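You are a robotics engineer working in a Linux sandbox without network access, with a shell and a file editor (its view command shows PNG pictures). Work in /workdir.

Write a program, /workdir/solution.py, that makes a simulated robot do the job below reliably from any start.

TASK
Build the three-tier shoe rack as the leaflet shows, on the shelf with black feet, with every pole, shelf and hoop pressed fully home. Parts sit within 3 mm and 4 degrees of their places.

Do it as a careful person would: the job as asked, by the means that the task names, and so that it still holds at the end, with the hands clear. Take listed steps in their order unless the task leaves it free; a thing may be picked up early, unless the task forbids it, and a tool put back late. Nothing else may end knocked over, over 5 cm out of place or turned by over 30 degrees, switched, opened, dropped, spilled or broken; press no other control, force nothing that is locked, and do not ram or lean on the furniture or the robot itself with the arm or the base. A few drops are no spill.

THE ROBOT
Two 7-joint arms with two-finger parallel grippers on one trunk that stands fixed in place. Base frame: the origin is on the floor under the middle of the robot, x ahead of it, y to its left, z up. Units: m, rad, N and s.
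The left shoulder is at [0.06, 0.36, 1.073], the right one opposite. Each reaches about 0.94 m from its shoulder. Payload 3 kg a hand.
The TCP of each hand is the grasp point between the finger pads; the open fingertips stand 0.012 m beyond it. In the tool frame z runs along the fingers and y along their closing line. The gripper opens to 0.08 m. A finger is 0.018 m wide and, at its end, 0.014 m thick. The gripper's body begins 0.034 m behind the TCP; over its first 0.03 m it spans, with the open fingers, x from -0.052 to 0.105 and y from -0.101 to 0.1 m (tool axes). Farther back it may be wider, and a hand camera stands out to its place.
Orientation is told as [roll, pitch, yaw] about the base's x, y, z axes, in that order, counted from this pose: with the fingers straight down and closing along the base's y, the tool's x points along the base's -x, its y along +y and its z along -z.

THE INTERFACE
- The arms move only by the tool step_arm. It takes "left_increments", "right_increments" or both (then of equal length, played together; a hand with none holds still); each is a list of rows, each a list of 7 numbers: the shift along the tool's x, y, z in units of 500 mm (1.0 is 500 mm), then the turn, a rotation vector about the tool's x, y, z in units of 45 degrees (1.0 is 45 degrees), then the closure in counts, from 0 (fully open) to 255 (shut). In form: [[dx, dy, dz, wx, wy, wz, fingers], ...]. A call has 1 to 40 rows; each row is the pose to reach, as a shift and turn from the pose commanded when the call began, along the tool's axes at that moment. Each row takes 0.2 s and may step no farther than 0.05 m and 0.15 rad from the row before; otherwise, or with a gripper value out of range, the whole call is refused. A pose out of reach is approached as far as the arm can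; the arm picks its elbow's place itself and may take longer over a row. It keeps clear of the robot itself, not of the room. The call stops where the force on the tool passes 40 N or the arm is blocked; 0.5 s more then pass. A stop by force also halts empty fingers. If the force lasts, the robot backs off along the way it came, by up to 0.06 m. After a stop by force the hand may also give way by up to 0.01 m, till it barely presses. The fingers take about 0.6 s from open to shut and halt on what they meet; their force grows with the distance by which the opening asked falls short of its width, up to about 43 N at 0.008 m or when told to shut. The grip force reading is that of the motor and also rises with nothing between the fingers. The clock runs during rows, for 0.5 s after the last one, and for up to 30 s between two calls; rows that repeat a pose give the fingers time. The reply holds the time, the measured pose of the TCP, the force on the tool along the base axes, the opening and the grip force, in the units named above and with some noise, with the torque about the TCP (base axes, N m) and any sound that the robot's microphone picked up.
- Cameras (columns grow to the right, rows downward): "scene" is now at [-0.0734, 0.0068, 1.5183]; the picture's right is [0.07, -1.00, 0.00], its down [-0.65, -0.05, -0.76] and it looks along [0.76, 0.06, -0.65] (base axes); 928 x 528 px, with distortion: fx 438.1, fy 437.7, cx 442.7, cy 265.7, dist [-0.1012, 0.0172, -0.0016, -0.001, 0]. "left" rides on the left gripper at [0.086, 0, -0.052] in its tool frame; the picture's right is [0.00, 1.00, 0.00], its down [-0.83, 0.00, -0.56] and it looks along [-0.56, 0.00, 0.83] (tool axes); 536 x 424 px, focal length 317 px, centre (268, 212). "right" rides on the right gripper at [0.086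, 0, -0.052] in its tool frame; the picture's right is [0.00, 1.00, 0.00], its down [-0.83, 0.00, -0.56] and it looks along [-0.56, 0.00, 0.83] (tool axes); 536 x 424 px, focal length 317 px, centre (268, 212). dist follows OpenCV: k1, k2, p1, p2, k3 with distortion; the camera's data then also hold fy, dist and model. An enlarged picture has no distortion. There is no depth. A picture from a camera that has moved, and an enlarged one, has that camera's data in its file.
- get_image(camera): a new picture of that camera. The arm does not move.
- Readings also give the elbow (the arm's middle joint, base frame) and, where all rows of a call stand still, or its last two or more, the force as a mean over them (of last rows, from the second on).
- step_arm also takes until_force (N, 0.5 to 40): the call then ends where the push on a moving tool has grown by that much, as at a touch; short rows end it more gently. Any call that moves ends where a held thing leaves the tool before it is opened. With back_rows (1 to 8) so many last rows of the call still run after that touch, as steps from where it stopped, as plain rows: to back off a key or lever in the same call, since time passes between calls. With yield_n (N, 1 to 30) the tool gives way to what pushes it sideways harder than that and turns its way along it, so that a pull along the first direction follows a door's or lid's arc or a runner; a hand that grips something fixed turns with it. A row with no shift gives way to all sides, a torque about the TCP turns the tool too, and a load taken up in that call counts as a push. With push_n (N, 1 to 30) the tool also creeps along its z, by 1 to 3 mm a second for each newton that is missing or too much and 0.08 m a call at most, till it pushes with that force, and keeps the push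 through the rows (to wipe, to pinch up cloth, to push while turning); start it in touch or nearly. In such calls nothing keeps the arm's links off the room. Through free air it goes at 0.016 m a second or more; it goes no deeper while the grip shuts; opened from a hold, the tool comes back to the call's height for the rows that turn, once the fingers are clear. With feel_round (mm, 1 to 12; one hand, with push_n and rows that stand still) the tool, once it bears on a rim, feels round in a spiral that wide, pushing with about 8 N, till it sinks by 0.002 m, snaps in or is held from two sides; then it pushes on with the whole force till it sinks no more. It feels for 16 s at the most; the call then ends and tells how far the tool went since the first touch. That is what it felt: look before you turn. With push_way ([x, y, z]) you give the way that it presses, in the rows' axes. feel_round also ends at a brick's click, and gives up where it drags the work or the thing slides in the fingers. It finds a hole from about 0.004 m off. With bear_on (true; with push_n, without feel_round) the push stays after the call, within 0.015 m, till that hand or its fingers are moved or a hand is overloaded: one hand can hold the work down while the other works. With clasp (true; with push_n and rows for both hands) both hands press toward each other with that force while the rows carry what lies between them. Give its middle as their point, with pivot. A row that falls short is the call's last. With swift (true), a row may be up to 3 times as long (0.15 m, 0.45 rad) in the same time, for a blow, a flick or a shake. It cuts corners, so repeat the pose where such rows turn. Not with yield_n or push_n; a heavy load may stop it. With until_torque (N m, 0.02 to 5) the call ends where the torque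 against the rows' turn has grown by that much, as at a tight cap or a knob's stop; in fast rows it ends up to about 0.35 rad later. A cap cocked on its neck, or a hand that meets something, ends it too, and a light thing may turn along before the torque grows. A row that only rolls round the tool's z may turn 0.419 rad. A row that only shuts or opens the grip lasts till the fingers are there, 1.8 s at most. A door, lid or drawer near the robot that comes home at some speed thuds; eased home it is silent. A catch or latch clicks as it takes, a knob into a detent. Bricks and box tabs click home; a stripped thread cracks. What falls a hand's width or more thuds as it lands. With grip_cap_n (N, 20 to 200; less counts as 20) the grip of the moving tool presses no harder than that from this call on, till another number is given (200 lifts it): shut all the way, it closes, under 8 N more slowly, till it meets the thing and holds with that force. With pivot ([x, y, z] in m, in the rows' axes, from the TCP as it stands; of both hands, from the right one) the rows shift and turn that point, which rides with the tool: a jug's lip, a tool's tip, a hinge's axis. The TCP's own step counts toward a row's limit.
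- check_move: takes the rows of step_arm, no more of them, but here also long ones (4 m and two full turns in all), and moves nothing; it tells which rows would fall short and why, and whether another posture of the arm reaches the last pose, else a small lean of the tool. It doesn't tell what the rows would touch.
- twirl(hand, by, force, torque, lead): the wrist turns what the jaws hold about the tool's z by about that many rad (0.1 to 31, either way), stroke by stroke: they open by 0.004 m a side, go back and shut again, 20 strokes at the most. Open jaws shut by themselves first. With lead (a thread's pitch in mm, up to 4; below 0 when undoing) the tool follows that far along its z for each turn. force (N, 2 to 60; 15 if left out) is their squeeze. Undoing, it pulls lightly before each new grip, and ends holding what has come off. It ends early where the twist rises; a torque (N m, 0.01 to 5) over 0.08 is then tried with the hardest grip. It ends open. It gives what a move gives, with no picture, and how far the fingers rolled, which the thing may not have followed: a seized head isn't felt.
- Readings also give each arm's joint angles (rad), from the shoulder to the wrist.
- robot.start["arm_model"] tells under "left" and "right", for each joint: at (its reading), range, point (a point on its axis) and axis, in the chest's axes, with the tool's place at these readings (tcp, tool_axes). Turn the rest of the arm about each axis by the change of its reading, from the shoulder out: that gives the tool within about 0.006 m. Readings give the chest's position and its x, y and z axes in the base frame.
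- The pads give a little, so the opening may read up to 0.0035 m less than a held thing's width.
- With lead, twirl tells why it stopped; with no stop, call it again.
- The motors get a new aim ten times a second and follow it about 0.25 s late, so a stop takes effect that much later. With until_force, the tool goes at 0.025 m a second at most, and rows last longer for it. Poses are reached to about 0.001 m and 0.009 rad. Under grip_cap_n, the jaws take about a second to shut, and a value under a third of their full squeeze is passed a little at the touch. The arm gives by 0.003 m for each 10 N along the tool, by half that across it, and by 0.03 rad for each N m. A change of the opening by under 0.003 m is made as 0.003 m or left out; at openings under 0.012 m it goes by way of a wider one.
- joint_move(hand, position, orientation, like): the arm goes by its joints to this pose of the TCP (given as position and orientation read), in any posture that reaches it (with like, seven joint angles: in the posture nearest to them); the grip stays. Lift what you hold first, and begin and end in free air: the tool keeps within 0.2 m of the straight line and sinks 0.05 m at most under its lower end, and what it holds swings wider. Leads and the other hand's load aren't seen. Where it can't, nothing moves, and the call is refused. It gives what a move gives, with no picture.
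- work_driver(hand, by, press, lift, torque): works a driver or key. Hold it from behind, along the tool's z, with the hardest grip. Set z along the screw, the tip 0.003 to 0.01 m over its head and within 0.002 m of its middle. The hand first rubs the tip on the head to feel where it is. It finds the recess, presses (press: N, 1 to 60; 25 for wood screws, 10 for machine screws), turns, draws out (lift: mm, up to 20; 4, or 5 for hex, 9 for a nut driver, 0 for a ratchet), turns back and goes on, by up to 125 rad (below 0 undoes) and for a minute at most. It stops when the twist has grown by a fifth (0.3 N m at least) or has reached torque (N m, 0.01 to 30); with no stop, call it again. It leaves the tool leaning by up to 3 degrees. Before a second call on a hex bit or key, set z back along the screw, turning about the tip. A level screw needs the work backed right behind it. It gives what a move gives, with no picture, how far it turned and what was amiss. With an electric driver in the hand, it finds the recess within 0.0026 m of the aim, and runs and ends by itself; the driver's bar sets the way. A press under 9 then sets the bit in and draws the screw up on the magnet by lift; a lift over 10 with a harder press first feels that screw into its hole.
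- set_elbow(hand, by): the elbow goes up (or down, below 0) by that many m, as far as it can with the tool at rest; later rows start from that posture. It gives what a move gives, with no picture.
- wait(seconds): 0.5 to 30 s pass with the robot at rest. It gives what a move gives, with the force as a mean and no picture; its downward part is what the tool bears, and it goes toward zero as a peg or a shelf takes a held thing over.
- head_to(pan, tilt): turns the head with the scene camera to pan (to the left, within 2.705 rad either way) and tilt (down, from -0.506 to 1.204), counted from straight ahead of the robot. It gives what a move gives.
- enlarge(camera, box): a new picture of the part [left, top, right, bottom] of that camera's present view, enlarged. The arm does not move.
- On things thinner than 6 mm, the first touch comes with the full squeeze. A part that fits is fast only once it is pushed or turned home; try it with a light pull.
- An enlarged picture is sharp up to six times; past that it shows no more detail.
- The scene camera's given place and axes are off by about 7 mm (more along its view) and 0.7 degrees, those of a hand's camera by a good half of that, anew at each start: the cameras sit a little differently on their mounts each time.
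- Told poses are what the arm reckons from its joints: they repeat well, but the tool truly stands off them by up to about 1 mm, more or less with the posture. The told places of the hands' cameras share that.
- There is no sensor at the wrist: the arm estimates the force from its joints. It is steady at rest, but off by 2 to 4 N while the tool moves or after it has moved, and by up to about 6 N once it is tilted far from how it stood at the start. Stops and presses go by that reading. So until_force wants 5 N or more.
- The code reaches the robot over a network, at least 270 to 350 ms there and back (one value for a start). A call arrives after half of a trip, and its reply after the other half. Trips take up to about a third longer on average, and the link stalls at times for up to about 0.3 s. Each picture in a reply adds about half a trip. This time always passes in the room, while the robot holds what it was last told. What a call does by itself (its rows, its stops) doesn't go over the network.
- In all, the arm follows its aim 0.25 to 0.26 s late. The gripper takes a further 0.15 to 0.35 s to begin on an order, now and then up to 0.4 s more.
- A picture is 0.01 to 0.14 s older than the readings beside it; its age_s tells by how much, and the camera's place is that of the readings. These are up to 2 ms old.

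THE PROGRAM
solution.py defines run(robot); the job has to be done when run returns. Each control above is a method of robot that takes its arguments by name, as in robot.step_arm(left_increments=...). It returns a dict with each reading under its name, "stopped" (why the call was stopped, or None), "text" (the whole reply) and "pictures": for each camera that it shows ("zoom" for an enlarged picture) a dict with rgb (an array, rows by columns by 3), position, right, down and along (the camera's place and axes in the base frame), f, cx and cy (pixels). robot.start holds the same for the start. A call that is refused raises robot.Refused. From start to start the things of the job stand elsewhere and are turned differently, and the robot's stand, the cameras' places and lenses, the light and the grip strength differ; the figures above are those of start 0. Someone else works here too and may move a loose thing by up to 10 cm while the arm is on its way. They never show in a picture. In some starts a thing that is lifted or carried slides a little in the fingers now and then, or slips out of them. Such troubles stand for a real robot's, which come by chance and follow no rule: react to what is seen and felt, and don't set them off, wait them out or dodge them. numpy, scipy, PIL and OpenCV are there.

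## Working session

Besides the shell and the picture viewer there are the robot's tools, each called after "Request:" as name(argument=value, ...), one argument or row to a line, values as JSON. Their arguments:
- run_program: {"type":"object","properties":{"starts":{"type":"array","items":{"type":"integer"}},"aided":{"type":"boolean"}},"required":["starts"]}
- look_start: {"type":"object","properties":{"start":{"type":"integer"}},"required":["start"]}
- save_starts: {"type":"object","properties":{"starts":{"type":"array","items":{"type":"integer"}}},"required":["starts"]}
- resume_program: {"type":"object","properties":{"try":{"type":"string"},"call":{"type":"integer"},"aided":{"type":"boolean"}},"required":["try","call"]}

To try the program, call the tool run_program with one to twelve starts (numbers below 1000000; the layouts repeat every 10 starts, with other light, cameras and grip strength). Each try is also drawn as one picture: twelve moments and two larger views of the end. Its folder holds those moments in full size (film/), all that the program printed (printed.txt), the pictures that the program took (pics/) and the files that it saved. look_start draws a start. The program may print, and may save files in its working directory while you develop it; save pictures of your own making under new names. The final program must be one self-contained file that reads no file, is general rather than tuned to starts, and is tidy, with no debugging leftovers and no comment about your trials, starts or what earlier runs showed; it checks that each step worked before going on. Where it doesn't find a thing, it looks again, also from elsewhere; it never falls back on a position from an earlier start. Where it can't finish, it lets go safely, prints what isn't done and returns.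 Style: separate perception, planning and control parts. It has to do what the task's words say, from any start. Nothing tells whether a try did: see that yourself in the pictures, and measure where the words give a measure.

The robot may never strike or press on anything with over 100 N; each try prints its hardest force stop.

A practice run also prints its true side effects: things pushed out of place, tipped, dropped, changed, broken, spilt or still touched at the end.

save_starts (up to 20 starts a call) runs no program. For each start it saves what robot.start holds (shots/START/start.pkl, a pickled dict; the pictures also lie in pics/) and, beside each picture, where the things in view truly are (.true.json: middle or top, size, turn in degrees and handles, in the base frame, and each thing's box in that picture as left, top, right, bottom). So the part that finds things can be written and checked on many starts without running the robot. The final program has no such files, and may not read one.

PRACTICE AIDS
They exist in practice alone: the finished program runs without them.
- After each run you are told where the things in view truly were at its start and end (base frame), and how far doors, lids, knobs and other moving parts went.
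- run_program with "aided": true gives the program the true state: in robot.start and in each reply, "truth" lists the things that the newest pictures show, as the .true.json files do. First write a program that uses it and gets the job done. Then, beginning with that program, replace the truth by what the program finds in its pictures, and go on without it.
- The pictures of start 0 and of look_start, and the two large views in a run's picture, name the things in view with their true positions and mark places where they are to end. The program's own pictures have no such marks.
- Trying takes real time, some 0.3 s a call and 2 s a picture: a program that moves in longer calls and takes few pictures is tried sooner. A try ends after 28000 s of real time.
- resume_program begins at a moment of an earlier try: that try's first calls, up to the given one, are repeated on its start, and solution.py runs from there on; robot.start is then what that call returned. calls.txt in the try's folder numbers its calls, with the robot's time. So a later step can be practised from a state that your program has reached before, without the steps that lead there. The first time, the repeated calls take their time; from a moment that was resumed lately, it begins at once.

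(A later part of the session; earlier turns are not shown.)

```bash
cd /workdir; grep -E "^#|STOP|EXC|\{" $(ls -d runs/* | tail -1)/log.txt | cut -c1-330
```

```text
# 19 mount [-0.0049  0.0038 -0.0002 -0.0021  0.0002  0.0055] n 7 miss mm [0.  0.2 0.1 0.1 0.1 0.2 0.1] pts ((0.6770 0.2058 0.7790) (0.8522 0.2064 0.7786))
# 19 mount [-0.0052  0.0041 -0.0014 -0.0009  0.0007  0.0078] n 21 miss mm [0.1 0.1 0.1 0.1 0.1 0.1 0.1 0.1 0.2 0.2 0.1 0.  0.  0.1 0.  0.1 0.1 0.1 0.2 0.1 0.1] pts ((0.6766 0.2059 0.7785) (0.8529 0.2062 0.7779) (0.6293 0.2700 0.9284))
# 28 mount [ 0.0058 -0.0015 -0.0041  0.0017  0.0001 -0.003 ] n 8 miss mm [0.1 0.2 0.2 0.1 0.1 0.2 0.  0.1] pts ((0.6778 -0.2739 0.7810) (0.8515 -0.2745 0.7812))
# 28 mount [ 0.0056 -0.001  -0.0065  0.0036  0.0011 -0.0062] n 18 miss mm [0.  0.1 0.  0.1 0.  0.1 0.1 0.1 0.2 0.2 0.1 0.2 0.2 0.1 0.1 0.  0.  0. ] pts ((0.6772 -0.2743 0.7803) (0.8526 -0.2742 0.7802) (0.6849 -0.3391 0.9293))
# 28 mount [-0.0016  0.001   0.0094  0.0094  0.0036 -0.0098] n 12 miss mm [0.2 0.3 0.1 0.1 0.1 0.  0.6 0.2 0.1 0.2 0.2 0.4] pts ((0.6766 0.2059 0.7785) (0.8529 0.2062 0.7779) (0.6293 0.2700 0.9284))
# 28 bench 0.7397 0.5567 [ 0.7654 -0.0345  0.7787] ([0.8497 0.4229 0.8038] [ 0.8517 -0.4913  0.8044]) ([ 0.6871 -0.3401  0.9277] [ 0.632  -0.3402  0.9277] [ 0.7422 -0.34    0.9277] [ 0.7972 -0.3398  0.9277] [0.6299 0.2703 0.9277] [0.685  0.2704 0.9277] [0.7949 0.2706 0.9277] [0.7401 0.2705 0.9277])
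# 28 SAVED ready real 36
# 28 plan left [0.7949 0.2706 0.9277] [0.8527 0.2063 0.7787] tilt 10.0000 cam [-0.8925 -0.4162 -0.1736] room 0.0121
# 39 look (0.7833 0.0106 [-0.0002 -0.0007  0.    ]) [ 0.0051 -0.0002  0.    ]
42 step_ l 72.5 [0.8463, 0.2061, 0.9477] [-0.002, -0.175, -0.094] F [1.2, -0.3, 2.2] M [-0.01, 0.35, -0.08] g 0.0221 q [0.19, 0.87, 0.01, 1.12, -0.03, 0.98, 0.12] STOP stopped in row 9 (left hand): the force on the tool changed by as much as was asked; the commanded pose now li 
# 42 enter -0.0001 [-0.0004 -0.0001  0.0001] [-0.0066  0.0006  0.1881]
# 44 look (0.6750 0.0106 [0.     0.0001 0.    ]) [-0.0053  0.      0.    ]
# 47 enter 0.0047 [ 0.0004 -0.0002 -0.0047] [-0.0006  0.0005  0.1833]
# 49 look None [0.0008 0.0006 0.    ]
```

```bash
cd /workdir && ls && ls dev dev/src && cat dev/build.sh && cat dev/src/00_head.py dev/src/10_perception.py
```

```text
dev
pics
runs
shots
solution.py
start0
dev:
build.sh
cam.py
debug.py
e1.py
e2.py
e3.py
e4.py
e5.py
e6.py
e7.py
k1.py
k2.py
k3.py
lib.py
libq.py
m1.py
mont.py
off.py
p.sh
src
t1.py
t2.py
t3.py
t4.py
t5.py
t6.py
t7.py
vis.py

dev/src:
00_head.py
10_perception.py
20_planning.py
30_control.py
40_job.py
50_poles.py
90_run.py
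#!/bin/bash
# build.sh                      -> final solution.py (notes stripped)
# build.sh main.py [state.txt]  -> development build
cd /workdir
if [ -z "$1" ]; then cat dev/src/*.py | grep -v '^ *note(' > solution.py
else cat dev/src/*.py dev/debug.py > solution.py; [ -n "$2" ] && echo "STATE='$(cat $2)'" >> solution.py; cat $1 >> solution.py; fi
python -m py_compile solution.py && rm -rf __pycache__
"""Builds the three-tier shoe rack: poles, grid shelf, poles, wood-topped shelf, hoops.

The file has four parts: perception (pictures to places), planning (places to tool poses),
control (arms and cameras) and the job, which runs the leaflet's steps and checks each one.
Units are m, rad and N; places are in the base frame unless a name says otherwise.
"""
import itertools
from dataclasses import dataclass, field

import cv2
import numpy as np
from scipy.optimize import least_squares
from scipy.spatial.transform import Rotation

# The kit's dimensions.
SHELF_HALF = np.array([0.2525, 0.1])          # half length, half width
SOCKET_HALF = np.array([0.2405, 0.088])       # socket centres from the shelf's middle
SOCKET_RADIUS = 0.0105
SOCKET_DEPTH = 0.017
SKIRT = 0.020                                 # from a shelf's top to where it bears on a pole
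SPIGOT = 0.016
FOOTED_HEIGHT = 0.039                         # the footed shelf's top above the bench
RESTING_HEIGHT = 0.065                        # a spare shelf's top above the bench
POLE_LENGTH = 0.188
POLE_RADIUS = 0.011
POLE_BORE = 0.0097
TIP_RADIUS = 0.0099                           # a pole is a little thinner at its lower end
POLE_RISE = 0.172                             # a seated pole's top above its socket
CORNERS = np.array([[-1, -1], [-1, 1], [1, 1], [1, -1]])

# The stretch of bench that is searched, and a first guess of its height that the survey corrects.
BENCH_X = (0.50, 1.16)
BENCH_Y = (-0.66, 0.62)
BENCH_GUESS = 0.75

SIDES = {'left': 1, 'right': -1}
UP = np.array([0.0, 0.0, 1.0])


class Trouble(Exception):
    """A step could not be done."""


def turn(vector):
    return Rotation.from_rotvec(vector).as_matrix()


def turn_vector(matrix):
    return Rotation.from_matrix(matrix).as_rotvec()


def yawed(angle):
    return turn([0.0, 0.0, angle])


def unit(vector):
    return vector / np.linalg.norm(vector, axis=-1, keepdims=True)


def flat(vector):
    return np.array([vector[0], vector[1], 0.0])


def length(vector):
    return float(np.linalg.norm(vector))


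# ---------------------------------------------------------------------------------------------
# Perception
# ---------------------------------------------------------------------------------------------

class View:
    """A picture without distortion. `mount` (shift, turn) corrects the camera's told pose."""

    def __init__(self, picture, mount):
        self.rgb = np.asarray(picture['rgb'], np.float32)
        self.told_position = np.array(picture['position'], float)
        self.told_axes = np.column_stack([picture['right'], picture['down'], picture['along']])
        self.f = picture['f']
        self.centre = np.array([picture['cx'], picture['cy']]) - 0.5
        self.remount(mount)

    def remount(self, mount):
        self.position, self.axes = self.placed(mount)

    def placed(self, mount):
        return self.told_position + self.told_axes @ mount[:3], self.told_axes @ turn(mount[3:])

    def project(self, points):
        local = (points - self.position) @ self.axes
        return self.f * local[..., :2] / np.maximum(local[..., 2:], 1e-3) + self.centre

    def shows(self, points, margin=2):
        pixels = self.project(points)
        return ((pixels > margin) & (pixels < np.array(self.rgb.shape[1::-1]) - 1 - margin)).all(-1)

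    def footprint(self, z):
        """Corners of the picture on the level plane at height z, cut off far away."""
        height, width = self.rgb.shape[:2]
        pixels = np.array([[0, 0], [width, 0], [0, height], [width, height]])
        rays = np.column_stack([(pixels - self.centre) / self.f, np.ones(4)]) @ self.axes.T
        return self.position + rays * ((z - self.position[2]) / np.minimum(rays[:, 2:], -0.1))

    def flatten(self, centre, half, step, axes=np.eye(3)):
        """The picture as it lies on a plane, where it is valid, and the plane's points."""
        across, down = (step * np.arange(-round(h / step), round(h / step) + 1) for h in half)
        points = centre + across[None, :, None] * axes[:, 0] + down[:, None, None] * axes[:, 1]
        pixels = self.project(points).astype(np.float32)
        blur = max(0.6, 0.4 * step * self.f / length(centre - self.position))
        image = cv2.remap(cv2.GaussianBlur(self.rgb, (0, 0), blur), pixels, None,
                          cv2.INTER_LINEAR, borderMode=cv2.BORDER_REPLICATE)
        return image, self.shows(points), points


class Sighting:
    """A ring's middle as seen in a view: `point` lies on the ray to it, at the assumed height."""

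    def __init__(self, view, point, radius, quality):
        self.view, self.point, self.radius, self.quality = view, point, radius, quality
        self.bearing = unit((point - view.position) @ view.axes)

    def miss(self, point, mount=None):
        """The offset of a place from the ray, with the view's own mount or with another."""
        view = self.view
        position, axes = (view.position, view.axes) if mount is None else view.placed(mount)
        ray, offset = axes @ self.bearing, point - position
        return offset - ray * (offset @ ray)

    def at_height(self, z):
        ray = self.view.axes @ self.bearing
        return self.view.position + ray * (z - self.view.position[2]) / ray[2]


def circle_points(angles):
    return np.column_stack([np.cos(angles), np.sin(angles)])


def brightness(image):
    return image.mean(-1) / 130


def warmth(image):
    return (image[..., 0] - image[..., 2]) / 130


def redness(image):
    return 2.5 * (image[..., 0] - image[..., 2]) / (image.sum(-1) + 40)


# A ring's radius, and the shade that rises from its inside to its outside.
RINGS = {'socket': (SOCKET_RADIUS, brightness), 'pole': (POLE_BORE, warmth)}


def ring_response(shade, valid, radius, width):
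    """How well the shade rises outward on a circle round each pixel (1 at best)."""
    slope_y, slope_x = np.gradient(cv2.GaussianBlur(shade, (0, 0), width))
    weight = valid / (np.hypot(slope_x, slope_y) + 0.02)
    reach = int(radius + 3 * width)
    y, x = np.mgrid[-reach:reach + 1, -reach:reach + 1]
    distance = np.hypot(x, y) + 1e-6
    ring = np.exp(-0.5 * ((distance - radius) / width) ** 2)
    ring /= ring.sum() * distance
    return sum(cv2.filter2D(np.float32(slope * weight), -1, np.float32(ring * way),
                            borderType=cv2.BORDER_CONSTANT)
               for slope, way in ((slope_x, x), (slope_y, y)))


def fit_ring(view, guess, kind, search=0.006, axes=np.eye(3)):
    """The socket or pole top near `guess`, fitted to its rim; None if there is none."""
    radius, shading = RINGS[kind]
    step = 0.0002
    image, valid, points = view.flatten(guess, [radius + search + 0.003] * 2, step, axes)
    shade = shading(image)
    response = ring_response(shade, valid, radius / step, 1.5)
    response[np.linalg.norm(points - guess, axis=-1) > search] = -1
    row, column = np.unravel_index(response.argmax(), response.shape)
    circle = np.array([column, row, radius / step])
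    spokes = circle_points(np.linspace(0, 2 * np.pi, 120, endpoint=False))
    pixels_per_step = np.linalg.norm(
        view.project(guess + step * spokes @ axes[:, :2].T) - view.project(guess), axis=1)
    grain = np.clip(0.7 / pixels_per_step, 1.0, 3.0)

    def along_spokes(values, offsets):
        radii = circle[2] + grain[:, None] * offsets
        places = np.float32(circle[:2] + spokes[:, None] * radii[..., None])
        return cv2.remap(np.float32(values), places, None, cv2.INTER_LINEAR)

    def off_circle(trial):
        return (np.linalg.norm(rim - trial[:2], axis=1) - trial[2]) / grain[good]

    for span in (3.5, 2.5):
        offsets = np.arange(-span, span + 0.1, 0.25)
        rise = along_spokes(shade, offsets + 1) - along_spokes(shade, offsets - 1)
        steepest = rise.argmax(1)
        good = (steepest > 0) & (steepest < len(offsets) - 1) & (rise.max(1) > 0.03)
        good &= along_spokes(valid, offsets).min(1) > 0.5
        if good.sum() < 25:
            return None
        weights = np.clip(rise - 0.7 * rise.max(1, keepdims=True), 0, None) + 1e-9
        radii = circle[2] + grain * (weights @ offsets / weights.sum(1))
        rim = (circle[:2] + spokes * radii[:, None])[good]
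        circle = least_squares(off_circle, circle, loss='cauchy', f_scale=0.5).x
    quality = (np.abs(off_circle(circle)) < 1.0).sum() / len(spokes)
    if quality < 0.45 or abs(circle[2] * step / radius - 1) > 0.1:
        return None
    point = points[0, 0] + step * (axes[:, :2] @ circle[:2])
    return Sighting(view, point, circle[2] * step, quality)


def find_rings(view, z, kind):
    """All sockets or pole tops that the view shows at about height z over the bench."""
    step = 0.0007
    corners = view.footprint(z)[:, :2]
    low = np.maximum(corners.min(0), [BENCH_X[0], BENCH_Y[0]])
    high = np.minimum(corners.max(0), [BENCH_X[1], BENCH_Y[1]])
    if (high - low).min() < 0.03:
        return []
    radius, shading = RINGS[kind]
    image, valid, points = view.flatten(np.append((low + high) / 2, z), (high - low) / 2, step)
    response = ring_response(shading(image), valid, radius / step, 1.0)
    peaks = (response == cv2.dilate(response, np.ones((21, 21)))) & (response > 0.3)
    best = points[peaks][np.argsort(-response[peaks])[:12]]
    rings = [fit_ring(view, point, kind, search=0.002) for point in best]
    return [ring for ring in rings if ring]


def find_all_rings(views, z, kind):
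    """The rings of several overlapping views, each once."""
    rings = []
    for ring in sorted((r for view in views for r in find_rings(view, z, kind)),
                       key=lambda r: -r.quality):
        if all(length(ring.point - other.point) > 0.012 for other in rings):
            rings.append(ring)
    return rings


@dataclass
class Shelf:
    """A shelf's pose: the middle of its top, and axes along its length, its width and upward."""
    middle: np.ndarray
    axes: np.ndarray
    sightings: dict = field(default_factory=dict)

    def point(self, along=0.0, across=0.0, up=0.0):
        return self.middle + self.axes @ [along, across, up]

    def sockets(self, up=0.0):
        return np.array([self.point(*(corner * SOCKET_HALF), up) for corner in CORNERS])

    def misfit(self):
        sockets = self.sockets()
        return max(length(seen.miss(sockets[k])) for k, seen in self.sightings.items())

    def facing(self, way):
        """The same shelf with its length axis toward `way`."""
        if self.axes[:, 0] @ way >= 0:
            return self
        return Shelf(self.middle, self.axes * [-1, -1, 1],
                     {(k + 2) % 4: seen for k, seen in self.sightings.items()})


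def fit_shelf(guess, sightings, stiffness):
    """The pose that puts the sockets on their rays. `stiffness` weighs the guess in each of
    x, y, z and the three turns against a ray's miss of one m."""
    def moved(change):
        return Shelf(guess.middle + change[:3], turn(change[3:]) @ guess.axes, sightings)

    def misses(change):
        sockets = moved(change).sockets()
        return np.concatenate([change * stiffness]
                              + [seen.miss(sockets[k]) for k, seen in sightings.items()])

    return moved(least_squares(misses, np.zeros(6)).x)


LYING_LEVEL = np.array([0, 0, 0, 10, 10, 0])


def find_shelves(views, z):
    """The level shelves at about height z of which at least three sockets show."""
    rings = [ring for ring in find_all_rings(views, z, 'socket') if ring.quality > 0.7]
    found = []
    for first, second in itertools.permutations(rings, 2):
        end = second.point - first.point
        scale = length(end) / (2 * SOCKET_HALF[1])
        if abs(scale - 1) > 0.08:
            continue
        along = np.cross(unit(end), UP)
        side = along * 2 * SOCKET_HALF[0] * scale
        sightings = {0: first, 1: second}
        for corner, place in ((2, second.point + side), (3, first.point + side)):
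            nearest = min(rings, key=lambda ring: length(ring.point - place))
            if length(nearest.point - place) < 0.025:
                sightings[corner] = nearest
        if len(sightings) >= 3:
            guess = Shelf((first.point + second.point + side) / 2,
                          np.column_stack([along, unit(end), UP]))
            shelf = fit_shelf(guess, sightings, LYING_LEVEL)
            if shelf.misfit() < 0.005:
                found.append(shelf)
    shelves = []
    for shelf in sorted(found, key=lambda s: -sum(r.quality for r in s.sightings.values())):
        taken = [id(ring) for other in shelves for ring in other.sightings.values()]
        if all(id(ring) not in taken for ring in shelf.sightings.values()):
            shelves.append(shelf)
    return shelves


def top_redness(views, shelf):
    """How brown the middle of a shelf's top looks."""
    values = []
    for view in views:
        image, valid, _ = view.flatten(shelf.middle, (0.2, 0.05), 0.004, shelf.axes)
        values.extend(redness(image)[valid])
    return np.median(values)


def find_poles(views, z):
    """The tops of the poles that stand with their tops at about height z."""
    poles = []
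    for ring in find_all_rings(views, z, 'pole'):
        toward = unit(flat(ring.view.position - ring.point))
        flank = ring.point + toward * POLE_RADIUS - 0.02 * UP
        image, _, _ = ring.view.flatten(flank, (0.005, 0.012), 0.001,
                                        np.column_stack([np.cross(UP, toward), UP, toward]))
        inside, _, _ = ring.view.flatten(ring.point, (0.005, 0.005), 0.001)
        copper = np.median(redness(image)) - np.median(redness(inside)) > 0.2
        if copper and ring.quality > 0.75 and abs(ring.radius / POLE_BORE - 1) < 0.07:
            poles.append(ring)
    return poles


def find_pole_tip(view, top, tip):
    """Where a held pole's lower end lies, from its outline near the expected `tip`."""
    step, search = 0.0001, 60
    toward = flat(view.position - tip)
    bearing = np.arctan2(toward[1], toward[0])
    grazing = np.arccos(TIP_RADIUS / length(toward))
    rises = np.linspace(0.002, 0.035, 20)
    angles = np.concatenate([grazing * np.linspace(-0.93, 0.93, 50), [grazing] * 20, [-grazing] * 20])
    rises = np.concatenate([np.zeros(50), rises, rises])
    normals = circle_points(bearing + angles)
    outline = tip + np.outer(rises, unit(top - tip))
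    outline[:, :2] += TIP_RADIUS * normals
    rays = outline - view.position
    outline = view.position + rays * (tip[2] - view.position[2]) / rays[:, 2:]
    reach = np.abs(outline - tip).max(0)[:2] + (search + 10) * step
    image, valid, points = view.flatten(tip, reach, step)

    def window(values, place):
        column, row = np.round((place - points[0, 0, :2]) / step).astype(int)
        return values[row - search:row + search + 1, column - search:column + search + 1]

    score = 0
    for place, normal in zip(outline[:, :2], 0.00025 * normals):
        edge = np.linalg.norm(window(image, place + normal) - window(image, place - normal), axis=-1)
        score += window(valid, place + normal) * edge / (edge + 25) / len(outline)
    row, column = np.unravel_index(score.argmax(), score.shape)
    if score.max() < 0.35 or max(abs(row - search), abs(column - search)) == search:
        return None
    return tip + step * np.array([column - search, row - search, 0])


def fit_mount(sightings, points, spread, points_known=False):
    """A camera's mount error, and the places that it saw. `sightings` holds (index of the
    place, sighting); `spread` is how far the mount's shift and turn are off as a rule."""
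    points = np.array(points)

    def unpack(values):
        return values[:6], points if points_known else points + values[6:].reshape(-1, 3)

    def misses(values):
        mount, places = unpack(values)
        return np.concatenate([seen.miss(places[k], mount) / 0.0004 for k, seen in sightings]
                              + [mount / np.repeat(spread, 3), values[6:] / 0.1])

    values = np.zeros(6 if points_known else 6 + points.size)
    for loss in ('linear', 'cauchy'):
        values = least_squares(misses, values, loss=loss, f_scale=2.0, x_scale=0.001).x
    mount, places = unpack(values)
    return mount, places, np.array([length(seen.miss(places[k], mount)) for k, seen in sightings])


def find_bench_edge(views, shelf, z):
    """The x of the bench's front edge: the first long, sharp change of colour before `shelf`."""
    step = 0.001
    xs = np.arange(shelf.sockets()[:, 0].min() - 0.06, BENCH_X[0] - 0.05, -step)
    points = np.stack(np.broadcast_arrays(
        xs[:, None], shelf.middle[1] + np.arange(-0.15, 0.15, 0.002), z), axis=-1)
    change = np.zeros(len(xs))
    for view in views:
        image = cv2.remap(cv2.GaussianBlur(view.rgb, (0, 0), 1.0),
                          np.float32(view.project(points)), None, cv2.INTER_LINEAR)
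        steps = np.linalg.norm(image[4:] - image[:-4], axis=-1) * view.shows(points, 12)[2:-2]
        change[2:-2] = np.maximum(change[2:-2], np.median(steps, axis=1))
    return xs[np.argmax(change > 0.5 * change.max())]
```

```bash
cd /workdir && cat dev/src/20_planning.py dev/src/30_control.py
```

```text
# ---------------------------------------------------------------------------------------------
# Planning
# ---------------------------------------------------------------------------------------------

FINGERS_DOWN = np.diag([-1.0, 1.0, -1.0])
FINGERTIP = 0.012                             # beyond the TCP
PALM = 0.034                                  # behind the TCP
EASY_SPAN = 0.692                             # shoulder to wrist, with the elbow still bent
POLE_GRIP = 0.018                             # the TCP's depth under a held pole's top

# Joint angles that the arms should stay near.
PARKED = (-0.2, -0.8, 0.0, 2.3, 0.0, 1.3, -0.2)
REACHING = (0.1, 0.3, 0.0, 1.9, 0.0, 0.7)

# The palm, the hand camera and the box opposite it, as corners in the tool's axes.
HAND_BOXES = (((-0.024, -0.102, -0.06), (0.024, 0.102, -PALM)),
              ((-0.032, -0.102, -0.10), (0.032, 0.102, -0.06)),
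              ((0.068, -0.016, -0.08), (0.108, 0.016, -0.038)),
              ((-0.052, -0.018, -0.10), (-0.03, 0.018, -0.05)))
HAND_POINTS = np.array([point for low, high in HAND_BOXES for point in itertools.product(
    *(np.linspace(a, b, 2 + int((b - a) / 0.008)) for a, b in zip(low, high)))])


def tool_axes(tilt, heading=0.0, roll=0.0):
    """Fingers down, tilted toward `heading` and rolled about themselves, all in degrees.
    Without roll the camera is behind the fingers; at 180 it is ahead of them."""
    tilt, heading, roll = np.radians([tilt, heading, roll])
    return yawed(heading) @ turn([0.0, -tilt, 0.0]) @ FINGERS_DOWN @ yawed(roll)


def reaching_posture(side, axes):
    """Joint angles for a tool that points downward; the camera turns by way of the outside."""
    camera = np.cross(axes[:, 1], -UP)
    twist = np.arctan2(SIDES[side] * camera[1], -camera[0])
    return (*REACHING, 0.15 - (twist + 2 * np.pi * (twist < -2.0)))


class Reach:
    """How far an arm has to stretch for a pose."""

    def __init__(self, model, chest):
        points, along = np.array(model['point']), np.array(model['tool_axes'][2])
        wrist = points[5] - model['tcp']
        self.shoulder = points[1] + chest
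        self.behind = -wrist @ along
        self.aside = length(wrist + self.behind * along)

    def span(self, position, axes):
        offset = position - self.behind * axes[:, 2] - self.shoulder
        axial = offset @ axes[:, 2]
        return np.hypot(axial, length(offset - axial * axes[:, 2]) - self.aside)

    def heading(self, position):
        offset = position - self.shoulder
        return np.degrees(np.arctan2(offset[1], offset[0]))

    def least_tilt(self, position, heading=0.0):
        for tilt in range(0, 90):
            if self.span(position, tool_axes(tilt, heading)) < EASY_SPAN:
                return tilt
        raise Trouble('a place is out of reach')


@dataclass
class Column:
    """Something to keep clear of, from its top down to the bench."""
    top: np.ndarray
    half: np.ndarray
    axes: np.ndarray

    @classmethod
    def of_pole(cls, top):
        return cls(top, np.full(2, POLE_RADIUS), np.eye(3))

    @classmethod
    def of_shelf(cls, shelf):
        return cls(shelf.middle, SHELF_HALF, shelf.axes)

    def distance(self, points):
        local = (points - self.top) @ self.axes
        outside = np.column_stack([np.abs(local[:, :2]) - self.half, local[:, 2]])
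        return (np.linalg.norm(np.maximum(outside, 0), axis=1) + np.minimum(outside.max(1), 0)).min()


def clearance(position, axes, columns):
    points = position + HAND_POINTS @ axes.T
    return min((column.distance(points) for column in columns), default=np.inf)


def first_clear(choices, room, enough=0.012):
    """The first choice that leaves enough room, or else the one that leaves most."""
    return max(choices, key=lambda choice: min(room(choice), enough))


def plan_pole(side, reach, top, socket, columns):
    """The tool's axes for taking the pole at `top` and for setting it into `socket`.
    Both have the same tilt, so the pole stays upright."""
    heading = reach.heading(socket) / 2
    least = reach.least_tilt(socket + (POLE_LENGTH - POLE_GRIP + 0.03) * UP, heading)
    # Tilted far, a camera behind the fingers would lose sight of the pole's tip.
    choices = [(tilt, -SIDES[side] * swing, 0)
               for swing in (0, -25, 90, 75, 105) for tilt in (least, least + 6, least + 12)
               if tilt <= 18]
    choices += [(max(least, 10), SIDES[side] * swing, 180) for swing in (0, -20, 20)]
    grip = top - POLE_GRIP * UP
    choices = [choice for choice in choices if reach.span(top + 0.06 * UP, tool_axes(*choice)) < EASY_SPAN]
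    if not choices:
        raise Trouble('a pole is out of reach')
    tilt, swing, roll = first_clear(choices, lambda c: clearance(grip, tool_axes(*c), columns))
    return tool_axes(tilt, swing, roll), tool_axes(tilt, heading, roll)


def calibration_poses(side, target, z):
    """Tool poses at height z from which the hand camera sees `target` from different sides."""
    for tilt, heading, roll, ahead in ((0, 0, 0, 0.07), (22, 0, 0, 0.16),
                                       (0, -60, 0, 0.03), (20, 20, 180, 0.0)):
        axes = tool_axes(tilt, SIDES[side] * heading, roll)
        yield flat(target) - ahead * np.cross(axes[:, 1], UP) + z * UP, axes


def search_offsets():
    """Where to aim, relative to a hole, as one try after another misses it."""
    yield from (np.zeros(3), np.zeros(3))
    for radius, count in ((0.0012, 6), (0.0024, 10)):
        for k in range(count):
            yield yawed(2 * np.pi * (k // 2 / count + k % 2 / 2)) @ [radius, 0, 0]


# ---------------------------------------------------------------------------------------------
# Control
# ---------------------------------------------------------------------------------------------

class Slipped(Trouble):
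    """The held thing has left the fingers."""


class Blocked(Trouble):
    """The arm met something, or fell short of its goal."""


class Arm:
    """One arm with its gripper; `link.readings` holds the newest reply."""

    def __init__(self, link, side):
        self.link, self.side = link, side
        start = link.readings
        self.reach = Reach(start['arm_model'][side], np.array(start['chest position']))
        self.closure = 0
        self.parked = False

    def read(self, name):
        return np.array(self.link.readings[f'{self.side}_{name}'])

    @property
    def position(self):
        return self.read('position')

    @property
    def axes(self):
        return Rotation.from_euler('xyz', self.read('orientation')).as_matrix() @ FINGERS_DOWN

    @property
    def gap(self):
        return float(self.read('finger_gap'))

    def local(self, points):
        return (points - self.position) @ self.axes

    def world(self, points):
        return self.position + points @ self.axes.T

    def shift(self, offset, twist=np.zeros(3), pace=0.03, spin=0.1, touch=None):
        """A straight move by `offset` and `twist`, at most `pace` and `spin` a row.
        With `touch` it ends where the force grows by that much; tells if it ran to its end."""
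        count = int(np.ceil(max(length(offset) / pace, length(twist) / spin, 1)))
        calls = -(-count // 40)
        count = -(-count // calls)
        options = {'until_force': touch} if touch else {}
        self.parked = False
        for _ in range(calls):
            whole = np.concatenate([offset @ self.axes / 0.5, twist @ self.axes / (np.pi / 4)]) / calls
            rows = [[*(whole * (k + 1) / count).tolist(), self.closure] for k in range(count)]
            stopped = self.link.call('step_arm', **{f'{self.side}_increments': rows}, **options)
            if stopped and 'left the tool' in stopped:
                raise Slipped(f'a part slipped out of the {self.side} hand')
            if stopped and not touch:
                raise Blocked(f'the {self.side} arm was stopped')
            if stopped:
                return False
        return True

    def glide(self, position, axes=None, **how):
        twist = np.zeros(3) if axes is None else turn_vector(axes @ self.axes.T)
        return self.shift(position - self.position, twist, **how)

    def go(self, position, axes=None, within=0.002, **how):
        """A straight move through free air, made good until the tool is there."""
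        for _ in range(3):
            self.glide(position, axes, **how)
            askew = 0 if axes is None else length(turn_vector(axes @ self.axes.T))
            if length(position - self.position) < within and askew < 0.006 + 3 * within:
                return
        if length(position - self.position) > 0.006 + within:
            raise Blocked(f'the {self.side} arm fell short')

    def rise_to(self, z):
        if z > self.position[2] + 0.005:
            self.glide(flat(self.position) + z * UP)

    def swing(self, position, axes, posture=None):
        """A move by the joints, which also brings the arm into a known posture."""
        posture = reaching_posture(self.side, axes) if posture is None else posture
        angles = Rotation.from_matrix(axes @ FINGERS_DOWN).as_euler('xyz')
        self.parked = False
        if self.link.call('joint_move', hand=self.side, position=position.tolist(),
                          orientation=angles.tolist(), like=[float(q) for q in posture]):
            raise Blocked(f'the {self.side} arm was stopped')

    def park(self):
        if not self.parked:
            self.swing(np.array([0.38, 0.47 * SIDES[self.side], 1.25]), tool_axes(15), PARKED)
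            self.parked = True

    def jaws(self, gap):
        """Opens the fingers to `gap`, or shuts them with 0."""
        closure = round(255 * (1 - gap / 0.08))
        if closure != self.closure or abs(self.gap - gap) > 0.004:
            self.closure = closure
            self.link.call('step_arm', **{f'{self.side}_increments': [[0, 0, 0, 0, 0, 0, closure]]})

    def press(self, steer, force=33.0, until_snap=True):
        """Presses down in steps until the joint snaps or the force is reached, then eases off.
        `steer` gives the sideways correction. Tells whether it snapped and the lowest height."""
        start, idle, asked = self.position[2], self.read('force')[2], 0.0
        snaps = self.link.snaps
        for _ in range(14):
            borne = self.read('force')[2] - idle
            if borne > force - 1.5 or (until_snap and self.link.snaps > snaps):
                break
            stroke = np.clip((force - borne) / 2600, 0.0015, 0.006)
            asked += stroke
            if not self.shift(steer() - stroke * UP, pace=0.002, touch=30):
                asked = start - self.position[2]
                break
        lowest = self.position[2]
        self.shift(max(asked - (start - lowest), 0) * UP, pace=0.005)
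        return self.link.snaps > snaps, lowest


class Link:
    """The calls to the robot, with the newest readings and a count of the snaps heard."""

    def __init__(self, robot):
        self.robot, self.readings, self.snaps = robot, robot.start, 0

    def call(self, name, **arguments):
        try:
            self.readings = getattr(self.robot, name)(**arguments)
        except self.robot.Refused as refusal:
            raise Blocked(f'{name} was refused: {refusal}') from refusal
        self.snaps += str(self.readings.get('heard', '')).count('snap')
        return self.readings['stopped']

    def picture(self, camera):
        return self.robot.get_image(camera=camera)['pictures'][camera]

    def enlarged(self, camera, box):
        return self.robot.enlarge(camera=camera, box=[round(b) for b in box])['pictures']['zoom']


class Cameras:
    """Takes views, with each camera's mount error as far as it is known."""

    def __init__(self, link, arms):
        self.link, self.arms = link, arms
        self.mounts = {name: np.zeros(6) for name in ('scene', *arms)}
        self.lenses = {name: link.readings['pictures'][name] for name in self.mounts}
        self.seats = {}
        for side, arm in arms.items():
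            view = View(self.lenses[side], self.mounts[side])
            self.seats[side] = arm.local(view.position), arm.axes.T @ view.axes

    def face_bench(self):
        self.link.call('head_to', pan=0.0, tilt=0.62)
        self.lenses['scene'] = self.link.picture('scene')

    def whole(self, side):
        return View(self.link.picture(side), self.mounts[side])

    def pixels(self, camera, points):
        """Where places lie in a camera's whole picture."""
        lens, mount = self.lenses[camera], self.mounts[camera]
        if camera == 'scene':
            position = np.array(lens['position'])
            axes = np.column_stack([lens['right'], lens['down'], lens['along']])
        else:
            arm = self.arms[camera]
            position, axes = arm.world(self.seats[camera][0]), arm.axes @ self.seats[camera][1]
        local = (np.atleast_2d(points) - position - axes @ mount[:3]) @ axes @ turn(mount[3:])
        matrix = np.array([[lens['f'], 0, lens['cx']], [0, lens.get('fy', lens['f']), lens['cy']],
                           [0, 0, 1]])
        distortion = np.array(lens.get('dist', np.zeros(5)), float)
        return cv2.projectPoints(local, np.zeros(3), np.zeros(3), matrix, distortion)[0][:, 0]

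    def enlarge(self, camera, middle, size):
        whole = np.array(self.lenses[camera]['rgb'].shape[1::-1])
        size = whole * np.clip((size / whole).max(), 1 / 6, 1)
        corner = np.clip(middle - size / 2, 0, whole - size)
        return View(self.link.enlarged(camera, [*corner, *(corner + size)]), self.mounts[camera])

    def close_up(self, camera, points, margin):
        """An enlarged view of these places, with `margin` (m) round them."""
        corners = np.array(list(itertools.product((-margin, margin), repeat=3))) * [1, 1, 0.5]
        pixels = self.pixels(camera, (np.atleast_2d(points)[:, None] + corners).reshape(-1, 3))
        return self.enlarge(camera, (pixels.min(0) + pixels.max(0)) / 2, np.ptp(pixels, axis=0))

    def survey(self, low, high):
        """Overlapping enlarged views of the bench between two heights."""
        pixels = self.pixels('scene', np.array(list(itertools.product(BENCH_X, BENCH_Y, (low, high)))))
        span = np.ptp(pixels, axis=0)
        counts = np.ceil(span / [210, 112]).astype(int)
        return [self.enlarge('scene', pixels.min(0) + span * (np.array(cell) + 0.5) / counts,
                             span / counts + 16)
                for cell in itertools.product(range(counts[0]), range(counts[1]))]
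```

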